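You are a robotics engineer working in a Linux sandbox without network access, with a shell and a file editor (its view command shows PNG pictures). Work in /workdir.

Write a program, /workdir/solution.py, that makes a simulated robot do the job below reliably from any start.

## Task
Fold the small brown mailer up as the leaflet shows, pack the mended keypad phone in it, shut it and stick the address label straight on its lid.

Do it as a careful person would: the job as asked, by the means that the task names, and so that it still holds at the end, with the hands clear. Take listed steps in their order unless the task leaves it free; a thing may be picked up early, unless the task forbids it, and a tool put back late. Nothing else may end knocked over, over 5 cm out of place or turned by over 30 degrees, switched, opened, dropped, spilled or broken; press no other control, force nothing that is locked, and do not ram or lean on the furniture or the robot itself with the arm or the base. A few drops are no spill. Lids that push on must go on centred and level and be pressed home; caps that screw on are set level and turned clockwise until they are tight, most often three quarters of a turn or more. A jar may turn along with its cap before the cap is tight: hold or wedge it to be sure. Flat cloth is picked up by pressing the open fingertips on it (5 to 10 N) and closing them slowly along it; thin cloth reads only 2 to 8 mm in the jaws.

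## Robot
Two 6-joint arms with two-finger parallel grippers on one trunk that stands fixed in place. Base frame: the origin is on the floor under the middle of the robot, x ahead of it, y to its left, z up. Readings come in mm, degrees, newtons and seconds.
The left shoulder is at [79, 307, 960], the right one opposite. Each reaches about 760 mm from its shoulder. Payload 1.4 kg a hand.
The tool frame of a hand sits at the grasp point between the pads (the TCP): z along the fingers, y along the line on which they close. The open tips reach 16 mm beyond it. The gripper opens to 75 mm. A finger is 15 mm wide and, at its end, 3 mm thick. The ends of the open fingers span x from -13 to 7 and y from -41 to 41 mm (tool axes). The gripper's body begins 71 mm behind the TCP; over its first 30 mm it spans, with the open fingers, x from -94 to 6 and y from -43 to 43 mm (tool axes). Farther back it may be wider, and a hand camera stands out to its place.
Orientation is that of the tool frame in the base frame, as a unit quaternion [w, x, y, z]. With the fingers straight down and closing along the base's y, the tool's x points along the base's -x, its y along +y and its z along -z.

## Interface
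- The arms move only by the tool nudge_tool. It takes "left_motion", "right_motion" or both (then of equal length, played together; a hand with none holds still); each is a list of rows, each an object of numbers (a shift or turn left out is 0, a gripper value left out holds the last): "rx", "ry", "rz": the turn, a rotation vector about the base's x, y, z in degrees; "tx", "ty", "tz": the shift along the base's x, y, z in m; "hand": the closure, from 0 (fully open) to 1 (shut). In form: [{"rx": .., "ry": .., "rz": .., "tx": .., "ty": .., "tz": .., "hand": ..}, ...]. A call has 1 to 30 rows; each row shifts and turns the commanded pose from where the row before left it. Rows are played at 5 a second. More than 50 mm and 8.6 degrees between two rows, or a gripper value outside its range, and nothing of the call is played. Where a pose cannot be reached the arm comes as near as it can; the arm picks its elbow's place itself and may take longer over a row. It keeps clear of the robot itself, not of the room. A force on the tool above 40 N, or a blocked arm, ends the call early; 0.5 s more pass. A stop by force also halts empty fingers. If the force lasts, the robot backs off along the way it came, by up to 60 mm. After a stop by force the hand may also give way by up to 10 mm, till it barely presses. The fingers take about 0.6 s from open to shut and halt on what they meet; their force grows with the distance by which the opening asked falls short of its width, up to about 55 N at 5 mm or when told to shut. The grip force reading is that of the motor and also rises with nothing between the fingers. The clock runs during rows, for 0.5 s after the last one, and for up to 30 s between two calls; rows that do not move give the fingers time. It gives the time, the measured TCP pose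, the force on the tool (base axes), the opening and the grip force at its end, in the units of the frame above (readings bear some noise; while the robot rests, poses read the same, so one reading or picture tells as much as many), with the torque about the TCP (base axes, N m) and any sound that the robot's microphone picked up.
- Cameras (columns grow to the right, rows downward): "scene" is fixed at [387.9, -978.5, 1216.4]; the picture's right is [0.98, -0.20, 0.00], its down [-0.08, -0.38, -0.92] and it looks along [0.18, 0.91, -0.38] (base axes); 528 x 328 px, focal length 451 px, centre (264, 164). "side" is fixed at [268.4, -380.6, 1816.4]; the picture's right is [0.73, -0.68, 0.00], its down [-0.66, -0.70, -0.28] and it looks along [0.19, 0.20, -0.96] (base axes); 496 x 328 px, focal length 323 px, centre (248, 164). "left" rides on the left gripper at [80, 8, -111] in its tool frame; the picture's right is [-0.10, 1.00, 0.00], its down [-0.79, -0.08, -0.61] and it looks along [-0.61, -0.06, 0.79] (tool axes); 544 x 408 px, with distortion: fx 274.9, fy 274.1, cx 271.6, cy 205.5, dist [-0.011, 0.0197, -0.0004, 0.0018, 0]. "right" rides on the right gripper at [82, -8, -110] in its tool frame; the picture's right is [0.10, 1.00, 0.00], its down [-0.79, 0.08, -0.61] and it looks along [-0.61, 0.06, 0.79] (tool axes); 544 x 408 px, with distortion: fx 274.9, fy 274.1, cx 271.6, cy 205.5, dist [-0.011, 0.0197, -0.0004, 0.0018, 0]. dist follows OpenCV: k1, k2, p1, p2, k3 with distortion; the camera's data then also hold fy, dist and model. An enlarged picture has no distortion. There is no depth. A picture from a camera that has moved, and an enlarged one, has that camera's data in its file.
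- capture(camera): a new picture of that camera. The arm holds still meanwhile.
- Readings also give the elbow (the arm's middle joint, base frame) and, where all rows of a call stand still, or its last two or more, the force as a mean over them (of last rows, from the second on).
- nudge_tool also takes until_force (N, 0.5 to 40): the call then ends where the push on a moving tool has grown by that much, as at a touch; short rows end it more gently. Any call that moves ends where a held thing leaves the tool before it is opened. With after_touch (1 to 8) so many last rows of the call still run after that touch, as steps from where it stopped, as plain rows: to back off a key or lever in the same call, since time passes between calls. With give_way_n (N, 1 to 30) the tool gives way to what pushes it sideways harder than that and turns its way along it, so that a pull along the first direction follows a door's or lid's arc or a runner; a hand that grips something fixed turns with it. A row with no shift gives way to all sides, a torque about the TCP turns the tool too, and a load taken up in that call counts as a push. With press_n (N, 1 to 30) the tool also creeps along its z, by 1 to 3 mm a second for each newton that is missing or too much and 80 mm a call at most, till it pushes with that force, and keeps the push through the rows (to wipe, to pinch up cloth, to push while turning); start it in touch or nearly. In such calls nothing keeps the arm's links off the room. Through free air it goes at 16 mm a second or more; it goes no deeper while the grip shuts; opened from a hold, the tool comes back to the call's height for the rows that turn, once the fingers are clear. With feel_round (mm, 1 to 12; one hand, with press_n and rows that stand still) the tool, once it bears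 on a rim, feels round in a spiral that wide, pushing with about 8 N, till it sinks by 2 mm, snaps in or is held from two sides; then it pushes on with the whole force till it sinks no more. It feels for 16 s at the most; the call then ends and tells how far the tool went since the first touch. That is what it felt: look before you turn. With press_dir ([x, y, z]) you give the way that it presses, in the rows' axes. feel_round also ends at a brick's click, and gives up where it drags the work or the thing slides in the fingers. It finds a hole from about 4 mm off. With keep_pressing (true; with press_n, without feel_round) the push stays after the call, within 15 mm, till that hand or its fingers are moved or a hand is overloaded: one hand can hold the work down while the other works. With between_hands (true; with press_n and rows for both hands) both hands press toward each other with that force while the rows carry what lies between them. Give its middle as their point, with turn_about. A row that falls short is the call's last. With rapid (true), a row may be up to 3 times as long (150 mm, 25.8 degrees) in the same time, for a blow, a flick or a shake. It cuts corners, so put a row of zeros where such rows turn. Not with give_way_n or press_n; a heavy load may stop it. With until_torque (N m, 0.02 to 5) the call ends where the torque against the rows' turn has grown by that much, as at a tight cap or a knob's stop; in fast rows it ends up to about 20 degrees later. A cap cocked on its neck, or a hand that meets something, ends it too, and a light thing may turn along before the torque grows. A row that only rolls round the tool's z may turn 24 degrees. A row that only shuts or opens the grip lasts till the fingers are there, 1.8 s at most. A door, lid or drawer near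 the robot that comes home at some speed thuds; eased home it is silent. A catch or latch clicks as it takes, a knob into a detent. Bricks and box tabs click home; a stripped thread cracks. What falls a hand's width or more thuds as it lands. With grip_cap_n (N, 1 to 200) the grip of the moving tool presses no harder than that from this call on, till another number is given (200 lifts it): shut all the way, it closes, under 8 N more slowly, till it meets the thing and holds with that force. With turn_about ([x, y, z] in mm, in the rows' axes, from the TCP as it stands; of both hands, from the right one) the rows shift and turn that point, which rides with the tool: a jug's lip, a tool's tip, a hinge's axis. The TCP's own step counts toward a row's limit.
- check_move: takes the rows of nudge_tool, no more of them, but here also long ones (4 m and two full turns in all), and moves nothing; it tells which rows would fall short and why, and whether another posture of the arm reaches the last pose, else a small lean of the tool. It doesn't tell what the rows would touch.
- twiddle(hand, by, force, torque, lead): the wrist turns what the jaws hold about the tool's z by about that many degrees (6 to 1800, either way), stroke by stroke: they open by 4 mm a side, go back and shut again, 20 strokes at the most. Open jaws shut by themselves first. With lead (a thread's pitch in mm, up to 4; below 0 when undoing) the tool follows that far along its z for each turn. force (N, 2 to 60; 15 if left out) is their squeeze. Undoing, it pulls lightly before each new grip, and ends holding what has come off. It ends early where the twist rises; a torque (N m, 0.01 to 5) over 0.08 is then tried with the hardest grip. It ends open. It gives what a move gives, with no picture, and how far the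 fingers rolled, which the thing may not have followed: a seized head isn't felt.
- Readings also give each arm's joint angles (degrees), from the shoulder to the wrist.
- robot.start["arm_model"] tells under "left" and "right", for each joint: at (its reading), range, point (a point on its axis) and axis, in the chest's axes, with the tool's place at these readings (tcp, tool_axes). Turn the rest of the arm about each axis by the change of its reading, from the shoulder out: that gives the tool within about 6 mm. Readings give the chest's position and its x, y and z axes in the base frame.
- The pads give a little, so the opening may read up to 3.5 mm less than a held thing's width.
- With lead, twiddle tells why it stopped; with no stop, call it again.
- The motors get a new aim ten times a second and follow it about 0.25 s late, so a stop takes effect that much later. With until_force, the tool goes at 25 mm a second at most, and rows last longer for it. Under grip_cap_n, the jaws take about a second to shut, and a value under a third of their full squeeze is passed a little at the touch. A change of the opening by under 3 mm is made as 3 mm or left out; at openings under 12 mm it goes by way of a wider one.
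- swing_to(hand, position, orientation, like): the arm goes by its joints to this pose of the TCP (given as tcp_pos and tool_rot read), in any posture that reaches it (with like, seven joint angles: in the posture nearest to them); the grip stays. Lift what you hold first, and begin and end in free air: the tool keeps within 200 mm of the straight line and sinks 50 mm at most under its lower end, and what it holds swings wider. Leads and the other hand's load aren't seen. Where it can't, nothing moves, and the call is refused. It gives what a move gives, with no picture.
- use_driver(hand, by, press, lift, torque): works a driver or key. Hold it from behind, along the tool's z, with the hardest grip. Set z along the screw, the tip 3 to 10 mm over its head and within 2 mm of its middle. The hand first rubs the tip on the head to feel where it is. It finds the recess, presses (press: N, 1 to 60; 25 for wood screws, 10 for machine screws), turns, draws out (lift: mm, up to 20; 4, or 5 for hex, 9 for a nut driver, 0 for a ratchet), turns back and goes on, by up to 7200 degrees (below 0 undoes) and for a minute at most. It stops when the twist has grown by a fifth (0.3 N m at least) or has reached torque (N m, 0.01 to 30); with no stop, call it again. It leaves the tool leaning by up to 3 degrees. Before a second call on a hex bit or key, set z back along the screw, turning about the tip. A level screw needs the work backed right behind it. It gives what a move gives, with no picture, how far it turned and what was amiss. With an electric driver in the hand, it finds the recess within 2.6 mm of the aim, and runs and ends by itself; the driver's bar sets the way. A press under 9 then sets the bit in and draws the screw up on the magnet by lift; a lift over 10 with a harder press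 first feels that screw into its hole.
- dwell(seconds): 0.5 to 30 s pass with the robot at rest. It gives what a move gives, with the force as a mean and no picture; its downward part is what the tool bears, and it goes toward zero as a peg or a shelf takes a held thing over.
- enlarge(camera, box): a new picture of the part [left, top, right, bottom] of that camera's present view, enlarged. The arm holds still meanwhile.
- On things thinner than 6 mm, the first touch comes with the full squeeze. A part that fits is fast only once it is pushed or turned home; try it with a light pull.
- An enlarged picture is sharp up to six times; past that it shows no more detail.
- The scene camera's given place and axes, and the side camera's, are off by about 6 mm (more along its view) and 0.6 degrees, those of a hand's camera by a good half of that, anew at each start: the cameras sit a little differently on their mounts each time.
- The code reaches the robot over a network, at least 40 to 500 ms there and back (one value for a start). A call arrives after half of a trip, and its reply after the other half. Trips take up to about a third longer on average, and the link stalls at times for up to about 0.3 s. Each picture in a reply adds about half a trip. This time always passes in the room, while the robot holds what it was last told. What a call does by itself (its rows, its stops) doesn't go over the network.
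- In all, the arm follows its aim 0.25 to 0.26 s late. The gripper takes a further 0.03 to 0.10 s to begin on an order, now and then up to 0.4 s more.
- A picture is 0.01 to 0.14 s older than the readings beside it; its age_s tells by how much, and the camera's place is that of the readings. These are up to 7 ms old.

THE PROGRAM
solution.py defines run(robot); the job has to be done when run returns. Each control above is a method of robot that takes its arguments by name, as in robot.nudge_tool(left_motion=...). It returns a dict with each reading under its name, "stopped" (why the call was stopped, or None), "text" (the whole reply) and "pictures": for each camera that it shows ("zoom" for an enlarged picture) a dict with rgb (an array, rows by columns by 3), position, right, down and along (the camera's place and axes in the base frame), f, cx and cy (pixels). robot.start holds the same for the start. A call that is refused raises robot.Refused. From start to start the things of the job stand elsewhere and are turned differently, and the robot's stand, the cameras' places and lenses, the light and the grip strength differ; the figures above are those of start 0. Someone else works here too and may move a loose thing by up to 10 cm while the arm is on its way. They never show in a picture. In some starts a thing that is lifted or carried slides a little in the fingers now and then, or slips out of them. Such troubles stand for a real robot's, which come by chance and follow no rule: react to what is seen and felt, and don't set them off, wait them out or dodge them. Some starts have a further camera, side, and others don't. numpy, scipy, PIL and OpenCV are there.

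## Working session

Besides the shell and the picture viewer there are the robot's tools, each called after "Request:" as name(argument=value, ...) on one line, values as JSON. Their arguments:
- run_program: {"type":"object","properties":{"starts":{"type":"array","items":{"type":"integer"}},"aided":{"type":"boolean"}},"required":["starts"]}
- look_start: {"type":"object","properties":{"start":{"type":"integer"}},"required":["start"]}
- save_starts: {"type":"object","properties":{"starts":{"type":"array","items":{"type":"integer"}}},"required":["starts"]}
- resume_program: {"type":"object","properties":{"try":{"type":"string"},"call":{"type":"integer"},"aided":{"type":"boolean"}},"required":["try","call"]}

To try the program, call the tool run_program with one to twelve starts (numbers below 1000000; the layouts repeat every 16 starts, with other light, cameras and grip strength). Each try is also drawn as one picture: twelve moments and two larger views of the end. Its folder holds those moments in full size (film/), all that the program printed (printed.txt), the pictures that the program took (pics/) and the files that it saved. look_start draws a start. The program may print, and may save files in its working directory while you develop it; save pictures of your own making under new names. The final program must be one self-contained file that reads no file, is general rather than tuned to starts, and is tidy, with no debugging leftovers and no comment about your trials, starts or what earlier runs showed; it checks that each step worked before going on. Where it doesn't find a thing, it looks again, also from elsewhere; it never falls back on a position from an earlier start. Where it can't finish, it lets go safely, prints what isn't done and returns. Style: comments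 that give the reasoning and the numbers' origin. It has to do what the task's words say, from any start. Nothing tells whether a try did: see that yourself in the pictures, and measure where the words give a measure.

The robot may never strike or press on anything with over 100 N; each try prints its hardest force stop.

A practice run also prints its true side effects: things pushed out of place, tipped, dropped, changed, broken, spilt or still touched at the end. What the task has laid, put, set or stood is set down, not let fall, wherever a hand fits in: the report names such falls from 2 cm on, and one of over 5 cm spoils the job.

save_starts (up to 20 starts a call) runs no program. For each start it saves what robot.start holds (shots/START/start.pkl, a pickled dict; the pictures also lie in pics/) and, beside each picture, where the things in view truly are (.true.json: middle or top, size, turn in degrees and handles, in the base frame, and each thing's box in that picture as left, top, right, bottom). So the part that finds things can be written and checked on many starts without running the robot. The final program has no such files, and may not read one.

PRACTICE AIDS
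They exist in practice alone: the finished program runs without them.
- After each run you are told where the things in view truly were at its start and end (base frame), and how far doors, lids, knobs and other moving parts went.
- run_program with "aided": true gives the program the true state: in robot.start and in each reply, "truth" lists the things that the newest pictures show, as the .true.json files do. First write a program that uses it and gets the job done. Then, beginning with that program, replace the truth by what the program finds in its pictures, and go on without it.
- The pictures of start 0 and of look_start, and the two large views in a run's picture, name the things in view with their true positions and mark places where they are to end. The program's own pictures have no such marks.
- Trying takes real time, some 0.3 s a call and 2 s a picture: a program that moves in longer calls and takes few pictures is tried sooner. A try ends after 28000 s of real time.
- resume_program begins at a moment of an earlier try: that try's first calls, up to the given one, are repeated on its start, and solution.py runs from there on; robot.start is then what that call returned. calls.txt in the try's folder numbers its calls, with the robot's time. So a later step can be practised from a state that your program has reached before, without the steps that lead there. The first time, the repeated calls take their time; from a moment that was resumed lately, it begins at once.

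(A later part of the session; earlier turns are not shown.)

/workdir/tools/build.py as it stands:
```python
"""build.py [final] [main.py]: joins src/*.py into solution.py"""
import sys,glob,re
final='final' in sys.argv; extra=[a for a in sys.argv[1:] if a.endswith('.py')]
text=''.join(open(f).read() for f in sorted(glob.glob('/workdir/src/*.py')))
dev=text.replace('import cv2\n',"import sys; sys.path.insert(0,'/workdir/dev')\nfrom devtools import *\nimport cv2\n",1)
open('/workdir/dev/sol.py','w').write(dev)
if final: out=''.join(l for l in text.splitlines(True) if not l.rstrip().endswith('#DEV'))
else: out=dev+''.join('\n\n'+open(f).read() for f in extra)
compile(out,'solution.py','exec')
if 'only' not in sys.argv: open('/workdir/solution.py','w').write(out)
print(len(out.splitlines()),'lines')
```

```bash
cd /workdir && ls src tools && wc -l src/* && cat src/86_label.py
```

```text
src:
10_geometry.py
20_card.py
30_arm.py
40_room.py
45_moves.py
50_views.py
55_things.py
60_tracking.py
70_survey.py
75_pushing.py
80_folding.py
85_finishing.py
86_label.py
88_stations.py
90_job.py

tools:
build.py
dry.sh
ed.py
fitarm.py
fitarm2.py
fitarm3.py
fric.py
go.sh
l.sh
last.sh
layouts.py
log.py
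log.sh
m.py
mont.py
outl.py
pk.py
pnp.py
rect.py
rolls.py
scan.py
walls.py
z.py
   183 src/10_geometry.py
    81 src/20_card.py
   259 src/30_arm.py
   180 src/40_room.py
    92 src/45_moves.py
   188 src/50_views.py
   130 src/55_things.py
   170 src/60_tracking.py
   145 src/70_survey.py
   149 src/75_pushing.py
   404 src/80_folding.py
   183 src/85_finishing.py
   134 src/86_label.py
   220 src/88_stations.py
   165 src/90_job.py
  2683 total


# ---------------------------------------------------------------------------------------------------- the label
LABEL_PLACE = pose(None, (18, 1, LID_TOP))  # on the lid, as the leaflet draws it
LABEL_GRIP = np.array([0, 11 - LABEL[1] / 2, 0])  # the fingertips reach 11 mm in; the label overhangs by 25
DROOP = 6  # degrees that the label hangs lower than the fingers point


def label_grip(x, back=0, up=0, laying=False):
    """The tool's pose at a level label, for x: its pitch, its yaw, and the side that the camera is on.

    For laying, the hand turns such that the label, which then sticks out along the fingers, has its far edge level.
    """
    slope = laying * (90 - x[..., 0] + DROOP)
    yaw = turned("XZX", -slope, x[..., 1], slope)
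    return place(yaw @ hand_turn(1, vector(0, x[..., 0], np.where(x[..., 2] < 0, -90, 90))), LABEL_GRIP - yaw @ EY * back + EZ * up)


class Labeller(Packer):
    def label_hand(self):
        return self.arms[1 if self.label[1, 3] < 60 else -1]

    def stick_label(self):
        """One grip has to do for peeling the label off its feeder and for laying it on the lid.

        A label that has stayed on the finger is laid again, and held down harder.
        """
        arm = self.label_hand()
        helper, blocks = self.arms[-arm.side], self.blocks

        def make(x):
            return np.stack([inv(self.M) @ self.label @ label_grip(x, *key) for key in ((45, 50), (8, 3), (-10, 90))]
                            + [LABEL_PLACE @ label_grip(x, *key, True) for key in ((-15, 85), (0, 10), (45, 45))], 1)

        like, span = ([57, 0, 0], [14, 50, 1]) if self.peeled is None else (self.peeled, [0, 0, 0])
        self.blocks = self.all_but("label")
        try:
            path, x = self.best(arm, make, like, span, 20, touch=["lid"], pull=12)
        finally:
            self.blocks = blocks
        press = self.best(helper, lambda x: LABEL_PLACE @ place(hand_turn(helper.side, x[:, 2:]), lifted(x[:, :2]))[:, None],
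                          [0, 20, 25, -5, 60], [18, 14, 30, 30, 70], 0, touch=["lid"], other=swept(arm, self.M @ path[4:], 20))[0][0]
        yield
        force, self.dabbed = 8 if self.peeled is None else 14, False
        if self.peeled is None:
            self.peel(arm, x)
        self.lay(arm, x, Hold(helper, press, 0, force))
        yield from self.dab()

    def peel(self, arm, x):
        self.travel(arm, self.label @ label_grip(x, 45, 50), 26, cap=20, rest=2)
        seen = find_label([self.picture(arm)], True)
        dev_log("  close-up", None if seen is None else diff(seen, self.label) * (1, 1, 1, 57, 57, 57))  #DEV
        if seen is None or np.linalg.norm(seen[:3, 3] - self.label[:3, 3]) > 20:
            raise Failed("the label is not where it was")
        self.via(arm, [seen @ label_grip(x, *key) for key in ((36, 18), (16, 6), (0, 0))], step=7, free=True)
        self.exact(arm)
        self.stay(arm, 8, 0)
        self.peeled = x
        dev_label(self, "gripped")  #DEV
        self.via(arm, [seen @ label_grip(x, *key) for key in ((0, 25), (-5, 45), (-10, 70), (-10, 100))], step=4)
        self.blocks = self.all_but("label")
        dev_label(self, "peeled")  #DEV

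    def lay(self, arm, x, press):
        """Sets the label's far end on the lid, lowers the rest, and lets go while the other hand presses on it."""
        ahead, slope = rot(EZ, x[1]) @ EY, 90 - x[0] + DROOP

        def sloping(angle, up=0):  # the label, tipped about its far edge
            return shift(self.M @ LABEL_PLACE @ about(EY * LABEL[1] / 2, -EX, angle), EZ * up)

        held = inv(label_grip(x)) @ about(LABEL_GRIP, np.cross(EZ, ahead), slope)
        self.travel(arm, sloping(slope, 35) @ inv(held), 0)
        held = self.label_in_hand(arm, held)
        dev_label(self, "looked at")  #DEV
        T = sloping(slope, 2) @ inv(held)
        grip = apply(inv(held), TIP)
        self.via(arm, [shift(T, 5 * EZ)], free=True)
        self.exact(arm)
        dev_label(self, "over")  #DEV
        path = [place(T[:3, :3], apply(sloping(angle, 2), grip)) for angle in np.linspace(slope, 6, 4)]
        self.via(arm, path, step=4)
        dev_label(self, "laid")  #DEV
        press = press._replace(pose=shift(press.pose, 18 * EZ), force=0) if D.spoil else press  #DEV
        self.hold(press)
        back = self.M[:3, :3] @ -ahead
        self.stay(arm, 3, 14)
        self.via(arm, [shift(path[-1], 30 * back)], step=3, rest=0)
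        dev_label(self, "let go")  #DEV
        self.via(arm, [shift(path[-1], 45 * back + 45 * EZ)], step=12, rest=0)
        self.unhold(press.arm)
        self.travel(arm, self.parking(arm.side), 0, rest=0)

    def label_in_hand(self, arm, held):
        """The label's pose in the tool's frame, as the other hand sees it."""
        helper, L = self.arms[-arm.side], arm.pose() @ held

        def make(x):
            return L @ pose(from_rotvec(x[3:] * RAD), x[:3])

        for like in ([15, 95, 230], [30, 70, 260]):
            self.travel(helper, self.viewpoint(helper, L[:3, 3], like, self.standing(arm)), 0, rest=2)
            x, share = fit_label([self.picture(helper)], make, np.zeros(6), [5, 5, 3, 4, 2, 6], (16, 10, 6, 4, 3))
            dev_log("  in hand", x, round(share, 2))  #DEV
            if share > 0.5:
                return inv(arm.pose()) @ make(x)
        raise Failed("the label is not in the hand")

    def label_on_lid(self, views):
        """How far the label lies off its place (X, Y and yaw), or None if the lid does not show it."""
        lid = self.M @ frames(self.angles)["lid"] @ inv(frames({"back": 90, "lid": 90})["lid"]) @ LABEL_PLACE
        x, share = fit_label(views, lambda x: lid @ level(*x), np.zeros(4), [10, 10, 10, 2], (16, 10, 6, 4, 3))
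        dev_log("  on lid", x, round(share, 2))  #DEV
        white = [view.sample(view.warmth, view.project(apply(lid @ level(*x), lifted(rectangle(40, 70))))) < 0.2 for view in views]
        return x[:3] if share > 0.3 and np.mean(white) > 0.7 else None

    def dab(self):
        """Presses the label on all over, from the end that stuck first. Wiping would drag the light parcel along."""
        arm = self.arms[-self.label_hand().side]

        def make(x):
            return LABEL_PLACE @ place(hand_turn(arm.side, vector(0, x[:, :1], 0)), [(0, 36, 0), (0, -37, 0)])

        ends = self.best(arm, make, [10], [20], 46, touch=["lid"])[0]
        yield
        self.travel(arm, self.M @ shift(ends[0], 40 * EZ), 16, cap=20, rest=0)
        self.via(arm, [self.M @ shift(ends[0], 12 * EZ)], step=14, free=True)
        spots = np.linspace(*ends, 5)
        for opening, row in ((16, spots), (46, spots[::-1])):
            self.work(arm, [shift(T, up * EZ) for T in row for up in (12, 5, 1, 0, 0, 0, 12)], opening,
                      [-force * EZ for T in row for force in (0, 0, 3, 7, 7, 7, 0)], rest=0)
        self.dabbed = True
        dev_label(self, "dabbed")  #DEV
        self.unhold(arm)
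```

```bash
cd /workdir && cat src/90_job.py src/88_stations.py
```

```text
# ---------------------------------------------------------------------------------------------------- the job
ESSENTIAL = ("prop_back", "lift_side", "roll_side", "pack", "shut_lid", "press_lid")  # what follows makes no sense without these


class Job(Stager):
    def __init__(self, robot):
        super().__init__(robot)
        self.tries, self.slides = Counter(), Counter()
        self.packed, self.dabbed, self.label_offset = False, False, None
        self.peeled = None  # the numbers of label_grip, once the label is off its feeder

    def to_do(self):
        """The steps that the mailer still needs, in order: method, arguments and most tries."""
        a = self.angles
        if not self.packed and self.beyond_grip(self.phone):
            yield "draw_phone", (), 4
        if not (self.latched(-1) or self.latched(1)):
            if a["back"] < 22:
                for name in ("Lin", "Rin", "front"):
                    if a[name] < (20 if name == "front" else 17):
                        yield "pinch", (name,), 7
                if a["front"] < 30:
                    yield "lift_front", (), 4
                yield "prop_back", (), 4
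            ears = [a[letter + ear] for letter in "LR" for ear in ("fear", "bear")]
            if max(ears) < 45:
                if a["back"] < 62:
                    yield "raise_back", (), 3
                if a["front"] < 72:
                    yield "raise_front", (), 3
        for side in (1, -1):
            for wall in ("back", "front"):
                if a[LETTER[side] + wall[0] + "ear"] < 70 and not self.latched(side):
                    yield "fold_ear", (side, wall), 3
        for side in (-1, 1):
            if not self.latched(side):
                if a[LETTER[side] + "wing"] > 14:
                    yield "flatten_wing", (side,), 3
                if self.flap(side) < 16:
                    yield "pinch", (LETTER[side] + "in",), 10
                if a[LETTER[side] + "out"] < 25 and self.flap(side) < 85:
                    yield "lift_side", (side,), 4
                yield "roll_side", (side,), 5
        if not self.packed:
            yield "pack", (), 4
        if not lid_down(a):
            for side in (1, -1):
                if a[LETTER[side] + "wing"] < 78:  # it would land on the side wall
                    yield "fold_wing", (side,), 2 if a[LETTER[side] + "wing"] > 70 else 4
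            if a["tuck"] < 42:
                yield "fold_tuck", (), 3
            yield "shut_lid", (), 5
        elif not self.shut():
            yield "press_lid", (), 6
        if self.label_offset is None:
            yield "stick_label", (), 6
        elif not self.dabbed:
            yield "dab", (), 3

    def advance(self):
        """Does one thing toward the first step that is open. False if none is left that may be tried."""
        for name, arguments, most in self.to_do():
            if self.tries[name, arguments] < most:
                break
            if name in ESSENTIAL:
                return False
        else:
            return False

        def step():
            return getattr(self, name)(*arguments)

        dev_log(">>", name, *arguments)  #DEV
        goal = self.station(step) if self.slides[name, arguments] < 6 and self.peeled is None else None
        if not self.packed and self.tries["carry_phone"] < 5:
            spot = self.phone_place([xy_yaw(self.M)] if goal is None else self.way(goal, ["phone"])[0])
            if spot is not None:
                dev_log("  move phone", xy_yaw(spot))  #DEV
                self.tries["carry_phone"] += 1
                list(self.carry_phone(spot))
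                return True
        if goal is not None:
            self.slides[name, arguments] += 1
            way, leeway = self.way(goal)
            dev_log("  way", round(leeway))  #DEV
            if (leeway > -5 or self.rate(step) == np.inf) and np.linalg.norm((way[-1] - way[0]) * (1, 1, 3)) > 15:
                self.slide(way)
                return True
        self.tries[name, arguments] += 1
        list(step())
        return True

    def withdraw(self):
        """After a step that went wrong: no more load, fingers open, hands up. A stop also halts the fingers."""
        for arm in self.arms.values():
            if arm.pose()[2, 3] < TABLE + 215:
                labelling = self.peeled is not None and arm.width < 5 and arm.pose()[2, 3] > TABLE + LID_TOP + 35
                opening = 0 if labelling else min(OPEN, arm.width + 25)  # a label in the air is not let go
                for _ in range(4):
                    try:
                        self.go(arm, [arm.pose()] * 3, opening, cap=20, rest=0)
                        self.via(arm, [shift(arm.goal, 45 * EZ - 30 * arm.goal[:3, 2])], step=12, rest=0)
                        break
                    except Failed:
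                        continue

    def take_stock(self, everything):
        """Looks at the mailer and at what is in it and on it; after a mishap, for the other things as well."""
        views = self.look()
        if not self.packed:
            seen = find_phone(views)
            dev_log("  phone seen", None if seen is None else xy_yaw(inv(self.phone) @ seen), verbose=True)  #DEV
            if everything or (seen is not None and np.linalg.norm(seen[:2, 3] - self.phone[:2, 3]) > 25):
                with suppress(Lost):  # the lid may hide it; the hand looks again before it takes it
                    self.note_phone(self.search(find_phone, "phone"))
                dev_log("  phone found", xy_yaw(self.phone))  #DEV
            corners = apply(inv(self.M) @ self.phone, lifted(rectangle(*PHONE[:2])))
            self.packed = self.latched(-1) and self.latched(1) and (np.abs(corners[:, :2]) < (88, 55)).all()
            if self.packed:
                self.blocks = self.all_but("phone")
        if self.tries["stick_label", ()] and self.label_offset is None:
            self.label_offset = self.label_on_lid(views)
            if self.label_offset is None:
                with suppress(Lost):  # then it is still on the finger
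                    self.note_label(self.search(find_label, "label"))
                    self.peeled = None
        self.park()

    def finish(self):
        """A whole job takes some 35 rounds."""
        mishaps = 0
        for _ in range(120):
            try:
                self.take_stock(mishaps > 0)
                dev_checkpoint(self)  #DEV
                if not self.advance():
                    return
                mishaps = 0
            except Failed as failure:
                dev_log("  FAILED", failure)  #DEV
                mishaps += 1
                if isinstance(failure, Lost) or mishaps == 8:
                    raise
                print(f"Looking again: {str(failure).partition(' (the readings')[0]}")
                self.withdraw()

    def report(self):
        undone = {"the mailer is not folded up": not (self.latched(-1) and self.latched(1)),
                  "the phone is not packed": not self.packed, "the lid is not shut": not self.shut(),
                  "the label is not on the lid": self.label_offset is None,
                  "the label is askew": self.label_offset is not None and abs(self.label_offset[2]) > 8}
        print("Not done: " + ", ".join(text for text in undone if undone[text]) if any(undone.values()) else "Done.")


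def run(robot):
    job = Job(robot)
    try:
        job.survey()
        job.finish()
    except (Failed, robot.Refused) as failure:
        print(f"Giving up: {failure}")
        job.withdraw()
    job.report()


# ---------------------------------------------------------------------------------------------------- making room
SLIDE_N, SLIDE_MU = 8, 0.4
DRAG_TURNS = [(15, -10, 15), (15, 0, 15), (24, 14, 55)]
HOME = np.array([410, 10, -88])  # x, y and yaw of the mailer that suit both arms in nearly all steps
RIMS = {name: edge_samples(panel.outline.points, 25)[0] for name, panel in PANELS.items()}
WORK_AREA = Outline(mirrored([(150, -115), (250, -65), (250, 170), (110, 260)]))  # where the hands come low


class Stager(Labeller):
    """Moves the mailer to where the next step has room, and the phone out of the way."""

    def leeway(self, places, ignore=()):
        """The mm that the mailer has to spare at places (x, y, yaw): to other things, and before it tips off the bench."""
        points = np.vstack([apply(F, RIMS[name]) for name, F in frames(self.angles).items()])
        points = spread_out(points, places, TABLE + CARD)
        gaps = [places[..., 0] - self.near - 60, self.left - 90 - places[..., 1]]
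        for name, block in self.all_but(*ignore).items():
            gap = block_gap(points, block)  # each point of the rim that is inside a thing counts as 8 mm too deep
            gaps.append(gap.min(-1) + (12 if name == "trunk" else -8 * (gap == 0).sum(-1)))
        return np.min(gaps, 0)

    def way(self, goal, ignore=()):
        """The best of many ways to slide the mailer to a place, each through two others; and its leeway."""
        rng, start, middle = np.random.default_rng(0), xy_yaw(self.M), np.array([0, 45, 0])

        def moved(places, sign):  # the blank needs least room when it turns about its middle
            return places + sign * (turned("ZX", places[..., 2], 0) @ middle)

        turn = wrap(goal[2] - start[2])
        ends = [moved(np.array([start, (*goal[:2], start[2] + t)]), 1) for t in (turn, turn - 360 * np.sign(turn))[:1 + (abs(turn) > 100)]]
        keys, t = np.array([np.linspace(*pair, 4) for pair in ends]), np.linspace(0, 1, 7)[1:, None]
        allowance = max(0, 15 - self.leeway(start, ignore)) * np.linspace(1, -1, 3 * len(t)).clip(0)  # to get out of a tight spot
        for spread in (1.5, 0.6, 0.3):
            keys = np.repeat(keys, 150, 0)
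            scatter = spread * (np.arange(len(keys)) % 150 / 150)[:, None, None]
            keys[:, 1:3] += rng.normal(0, (45, 60, abs(turn) / 5), (len(keys), 2, 3)) * scatter
            ways = moved((keys[:, :-1, None] * (1 - t) + keys[:, 1:, None] * t).reshape(len(keys), -1, 3), -1)
            leeway = (self.leeway(ways, ignore) + allowance).min(1)
            lengths = np.linalg.norm(np.diff(keys, axis=1) * (1, 1, 2), axis=-1).sum(1)
            merit = (np.minimum(leeway, 20) - lengths / 40).reshape(-1, 150)
            keys, k = keys[merit.argmax(1) + 150 * np.arange(len(merit))], merit.argmax()
            if leeway[k] > 12:
                break
        return np.vstack([start, ways[k]]), leeway[k]

    def slide(self, way):
        """Moves the mailer along the first part of a way, as far as the hands can turn with it."""
        way = way[:max(2, np.sum(np.maximum.accumulate(np.abs(way[:, 2] - way[0, 2])) < 80))]
        places = np.array([self.M] + [T for a, b in zip(way, way[1:]) for T in line(level(*a), level(*b), 10, 4)])
        sampled = np.linspace(0, len(places) - 1, 4).astype(int)
        (self.shove if self.angles["front"] > 65 and not self.shut() else self.drag)(places, sampled, [self.angles] + [{}] * 3)
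        self.M = places[-1]

    def drag(self, places, sampled, states):
        """Drags the mailer under the fingertips of both hands. It only turns along if they are far apart."""
        grid = ground_grid((0, 70), (180, 160), 0, 20).reshape(-1, 3)
        spots = np.vstack([grid[PANELS[name].outline.distance(grid) < -12] for name, F in frames(self.angles).items() if F[2, 2] > cos(5)])
        if self.shut():
            spots = lifted(rectangle(144, 30), LID_TOP)
        tips, middle = (np.stack([apply(T, points) for T in places], -2) for points in (spots, (0, 35, 0)))
        tips = tips[((tips[..., 0] > self.near + 20) & (tips[..., 1] < self.left - 20)).all(1)]  # over the bench
        paths, ways, first = {}, {}, None
        for side, arm in self.arms.items():
            # A hand that points away from its shoulder digs in or lifts off as it slides, so that is the last choice.
            turns, costs = AHEAD @ hand_turn(side, DRAG_TURNS), (0, 15, 60)
            grips = place(turns[:, None, None], tips).reshape(-1, len(places), 4, 4)
            spare = self.spare(arm, grips[:, sampled], 0, states)
            outward = np.minimum((side * (middle - tips)[..., 1]).min(1), 130)
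            for k in np.argsort(np.add.outer(costs, -outward).ravel() - 8 * np.minimum(spare, 3))[:200]:
                spheres = body(arm, grips[k, sampled], 0)[0]
                if spare[k] > -12 and (first is None or apart(first, spheres) > 0):
                    break
            else:
                raise Failed(f"no room for the {arm.name} hand to slide the mailer")
            dev_log("  foothold", apply(inv(self.M), tips[k % len(tips), 0]), k // len(tips), round(spare[k]))  #DEV
            paths[arm], ways[arm], first = grips[k], unit(np.diff(tips[k % len(tips)], axis=0)), spheres
        for arm, path in paths.items():
            self.hold(Hold(arm, inv(self.M) @ path[0], 0, SLIDE_N))
        self.together({arm: (list(path[1:]), 0, SLIDE_N * (SLIDE_MU * ways[arm] - EZ)) for arm, path in paths.items()})
        dev_log("  slid", xy_yaw(places[-1]), "tip lag", *[apply(arm.goal, TIP) - apply(arm.pose(), TIP) for arm in paths], verbose=True)  #DEV
        self.together({arm: ([arm.pose()] * 2, 0, [-SLIDE_N / 2 * EZ, 0 * EZ]) for arm in paths}, rest=0)
        for arm in paths:
            self.unhold(arm)

    def shove(self, places, sampled, states):
        """Takes the mailer by its upright front wall, beside the thumb notch, with the hand that has more room."""
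        front, plans = min(self.angles["front"], 90), []
        for side, arm in self.arms.items():
            def make(x):
                turn = turned("XYZ", 90 - front, side * x[:, 0], side * 90) @ UPRIGHT
                grip = place(turn, self.spot("front", side * 38, -80, -CARD / 2, {}))
                return inv(self.M) @ places[sampled] @ grip[:, None]

            self.cramp = side * places[:, 1, 3].mean() / 50
            try:
                grip = self.best(arm, make, [12], [22], 30, states, ["front"])[0][0]
                plans.append((self.cramp, side, grip))
            except Failed:
                continue
        if not plans:
            raise Failed("neither hand can slide the mailer")
        _, side, grip = min(plans)
        arm, grips = self.arms[side], places @ grip
        self.travel(arm, shift(grips[0], 50 * EZ), 30, cap=20, rest=0)
        self.via(arm, [grips[0]], step=12, free=True)
        self.stay(arm, 7, 0, rest=0)
        self.go(arm, list(grips[1:]), rest=2)
        self.stay(arm, 3, 30, rest=0)
        self.via(arm, [shift(grips[-1], 50 * EZ)], step=12, rest=0)

    def rate(self, step, **changes):
        """The room that a step would lack if things were otherwise, such as M, the mailer's place."""
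        now = {name: getattr(self, name) for name in changes}
        vars(self).update(changes, cramp=0)
        try:
            next(step())
            return self.cramp
        except Failed:
            return np.inf
        finally:
            vars(self).update(now)

    def station(self, step):
        """A place where the step has clearly more room than it has here, or None."""
        def awkward(p, ignore=()):  # near HOME the steps have margins that the model of the hands does not show
            x, y, yaw = p - HOME
            astray = np.linalg.norm([x, y / 2.5, wrap(yaw - y / 10) * 2.5])  # off the middle, it turns to face the robot
            if astray > 130:
                return np.inf
            cramp = self.rate(step, M=level(*p), blocks=self.all_but(*ignore))
            return cramp + max(0, astray - 18) / 3 + max(0, 8 - self.leeway(p, ignore))

        here = xy_yaw(self.M)
        cramp = awkward(here)
        if cramp <= 4:
            return None
        places = HOME + np.stack(np.meshgrid(range(-140, 81, 20), range(-120, 181, 30), range(-24, 25, 12)), -1).reshape(-1, 3)
        cost = np.linalg.norm((places - HOME) * (1, 0.4, 2.5), axis=1)
        places[:, 2] += (places[:, 1] - HOME[1]) // 10
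        cost += 8 * np.maximum(0, 25 - self.leeway(places, ["phone"]))
        best, tried = (cramp - 4, None), []
        for p in places[np.argsort(cost)]:
            if best[0] <= 2 or len(tried) == 14:
                break
            if all(np.linalg.norm((p - q) * (1, 0.7, 2)) > 38 for q in tried):
                tried.append(p)
                best = min(best, (awkward(p, ["phone"]), p), key=lambda pair: pair[0])
        dev_log("  station", here, np.round(cramp), "->", best, len(tried))  #DEV
        return best[1]

    def phone_place(self, way):
        """Where to put the phone: clear of the mailer's way and of the hands' work, and handy to pack. None if it is."""
        def rim(places):
            return spread_out(edge_samples(rectangle(*PHONE[:2]), 16)[0], places, TABLE + 8)

        def clear(places):
            shapes = [(WORK_AREA, way[-1], 10)] + [(BLANK_SHAPE, p, -10) for p in way]
            return np.min([shape.distance(apply(inv(level(*p)), rim(places))) + more for shape, p, more in shapes], (0, 2))

        def unhandy(phone):
            return self.rate(self.pack, M=level(*way[-1]), phone=phone)

        here = xy_yaw(self.phone)
        now = clear(here[None])[0] - 50 * (unhandy(self.phone) > 12)
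        if now >= 3:
            return None
        grid = np.meshgrid(range(0, 360, 30), np.arange(self.near + 35, 640, 15), np.arange(-50, self.left - 30, 15), indexing="ij")
        places = np.stack([*grid[1:], grid[0]], -1).reshape(-1, 3)
        # The open fingers need 20 mm beside the phone, and the gripper's body 50 beside anything tall.
        gaps = [block_gap(rim(places), block).min(1) - 40 for block in self.all_but("phone").values()]
        gaps += [rim(places)[..., 0].min(1) - self.near + 5, self.left - rim(places)[..., 1].max(1) + 5, clear(places)]
        grips = place(turned("ZX", places[:, 2], 0) @ hand_turn(-1, (5, 0, 90)), lifted(places[:, :2], TABLE))
        score = np.minimum(np.min(gaps + [3 * (posture(self.arms[-1], grips)[0] - 3)], 0), 20)
        order = [k for k in np.argsort(np.linalg.norm(places - here, axis=1) / 60 - score) if score[k] > now + 8]
        tried = []
        for p in places[order]:
            if len(tried) < 20 and all(np.linalg.norm((p - q) * (1, 1, 2)) > 55 for q in tried):
                tried.append(p)
                spot = level(*p, TABLE)
                if self.rate(lambda: self.carry_phone(spot)) < 6 and unhandy(spot) < 8:
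                    dev_log("  phone clear", round(now), p, round(clear(p[None])[0]), len(tried), verbose=True)  #DEV
                    return spot
        dev_log("  no place for the phone", round(now), len(tried))  #DEV
        return None

    def beyond_grip(self, phone):
        """Whether a phone lies so far out that the hand, which may only lean along it, cannot take it."""
        far = np.linalg.norm((phone[:3, 3] - self.phone_hand().chain.points[0])[:2]) > 520
        return far and self.rate(lambda: self.carry_phone(phone), phone=phone) > 12

    def draw_phone(self):
        """Draws the phone nearer under the fingertips, which may slant any way for this."""
        arm, rim = self.phone_hand(), edge_samples(rectangle(*PHONE[:2]), 16)[0]
        ways = [far * vector(-cos(a), sin(a), 0) for far in (50, 75, 100, 125) for a in (0, 25, -25, 50, -50, 75, -75)]
        for way in ways:
            points = np.vstack([apply(shift(self.phone, way * share), rim) for share in (0.5, 1)])
            gaps = [BLANK_SHAPE.distance(apply(inv(self.M), points))] + [block_gap(points, b) for b in self.all_but("phone").values()]
            if np.min(gaps) > 4 and points[:, 1].max() < self.left and not self.beyond_grip(shift(self.phone, way)):
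                break
        else:
            raise Failed("there is no room to draw the phone nearer")
        tips = apply(self.phone, PHONE[2] * EZ) + np.array([35 * EZ, 0 * EZ, way])

        def make(x):
            return inv(self.M) @ place((AHEAD @ hand_turn(arm.side, x))[:, None], tips)

        blocks, self.blocks = self.blocks, self.all_but("phone")
        try:
            _, start, end = self.best(arm, make, [0, 35, 0], [35, 25, 70], 0)[0]
        finally:
            self.blocks = blocks
        yield
        self.hold(Hold(arm, start, 0, SLIDE_N))
        self.via(arm, [self.M @ end], force=SLIDE_N * (SLIDE_MU * unit(way) - EZ))
        self.go(arm, [arm.pose()] * 2, 0, [-SLIDE_N / 2 * EZ, 0 * EZ], rest=0)
        self.unhold(arm)
        self.note_phone(self.search(find_phone, "phone"))
        dev_log("  drawn", way, xy_yaw(self.phone))  #DEV
```

```bash
cd /workdir && python3 tools/build.py only; cat tools/dry.sh; (N=3 timeout 560 tools/dry.sh 0 5 15 2>&1 | tail -30)
```

```text
2685 lines
#!/bin/bash
for S in "$@"; do ( mkdir -p /workdir/runs/dry_start$S; cd /workdir/runs/dry_start$S; python3 /workdir/dev/fake.py $S 2>&1 | tail -4 ) & [ $(jobs -r | wc -l) -ge 2 ] && wait -n; done; wait
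for S in "$@"; do echo "S$S: $(grep -c '>>' /workdir/runs/dry_start$S/log.txt) steps, last $(grep '>>' /workdir/runs/dry_start$S/log.txt | tail -1)"; python3 /workdir/tools/log.py dry $S | grep 'station\|FAIL\|route' | sed 's/@0 //; s/plan [a-zA-Z_ ]*-[0-9]*;//g' | cut -c1-150 | head -${N:-8}; done
Done.
Done.
Done.
S0: 26 steps, last >> stick_label @0
pinch Lin: station [400 -111 -90] 12.0 -> (0.0, ([410, 10, -88])) 1; move phone [321 205 60]; phone lies [0 0 0]; (400 -111 -90.) 
pinch Lin: station [400 -111 -90] 12.0 -> (0.0, ([410, 10, -88])) 1; no place for the phone -25 0; way 11; (410 10 -88.) 
S5: 26 steps, last >> stick_label @0
pinch Lin: station [496 -34 -54] inf -> (0.0, ([410, 10, -88])) 1; move phone [321 250 60]; phone lies [0 0 0]; (496 -34 -54.) 
pinch Lin: station [496 -34 -54] inf -> (0.0, ([410, 10, -88])) 1; no place for the phone -4 0; way 20; (410 10 -88.) 
S15: 31 steps, last >> stick_label @0
pinch Lin: station [423 124 -49] 28.0 -> ((2.0), ([410, 70, -82])) 1; move phone [358 355 0]; phone lies [0 0 0]; (423 124 -49.) 
pinch Lin: station [423 124 -49] 22.0 -> ((2.0), ([410, 70, -82])) 1; way 32; (410 70 -82.) 
fold_ear 1 back:   station [410 70 -82] 11.0 -> ((6.0), ([410, 100, -79])) 14; move phone [598 340 120]; phone lies [0 0 0]; (410 70 -82.) 
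```

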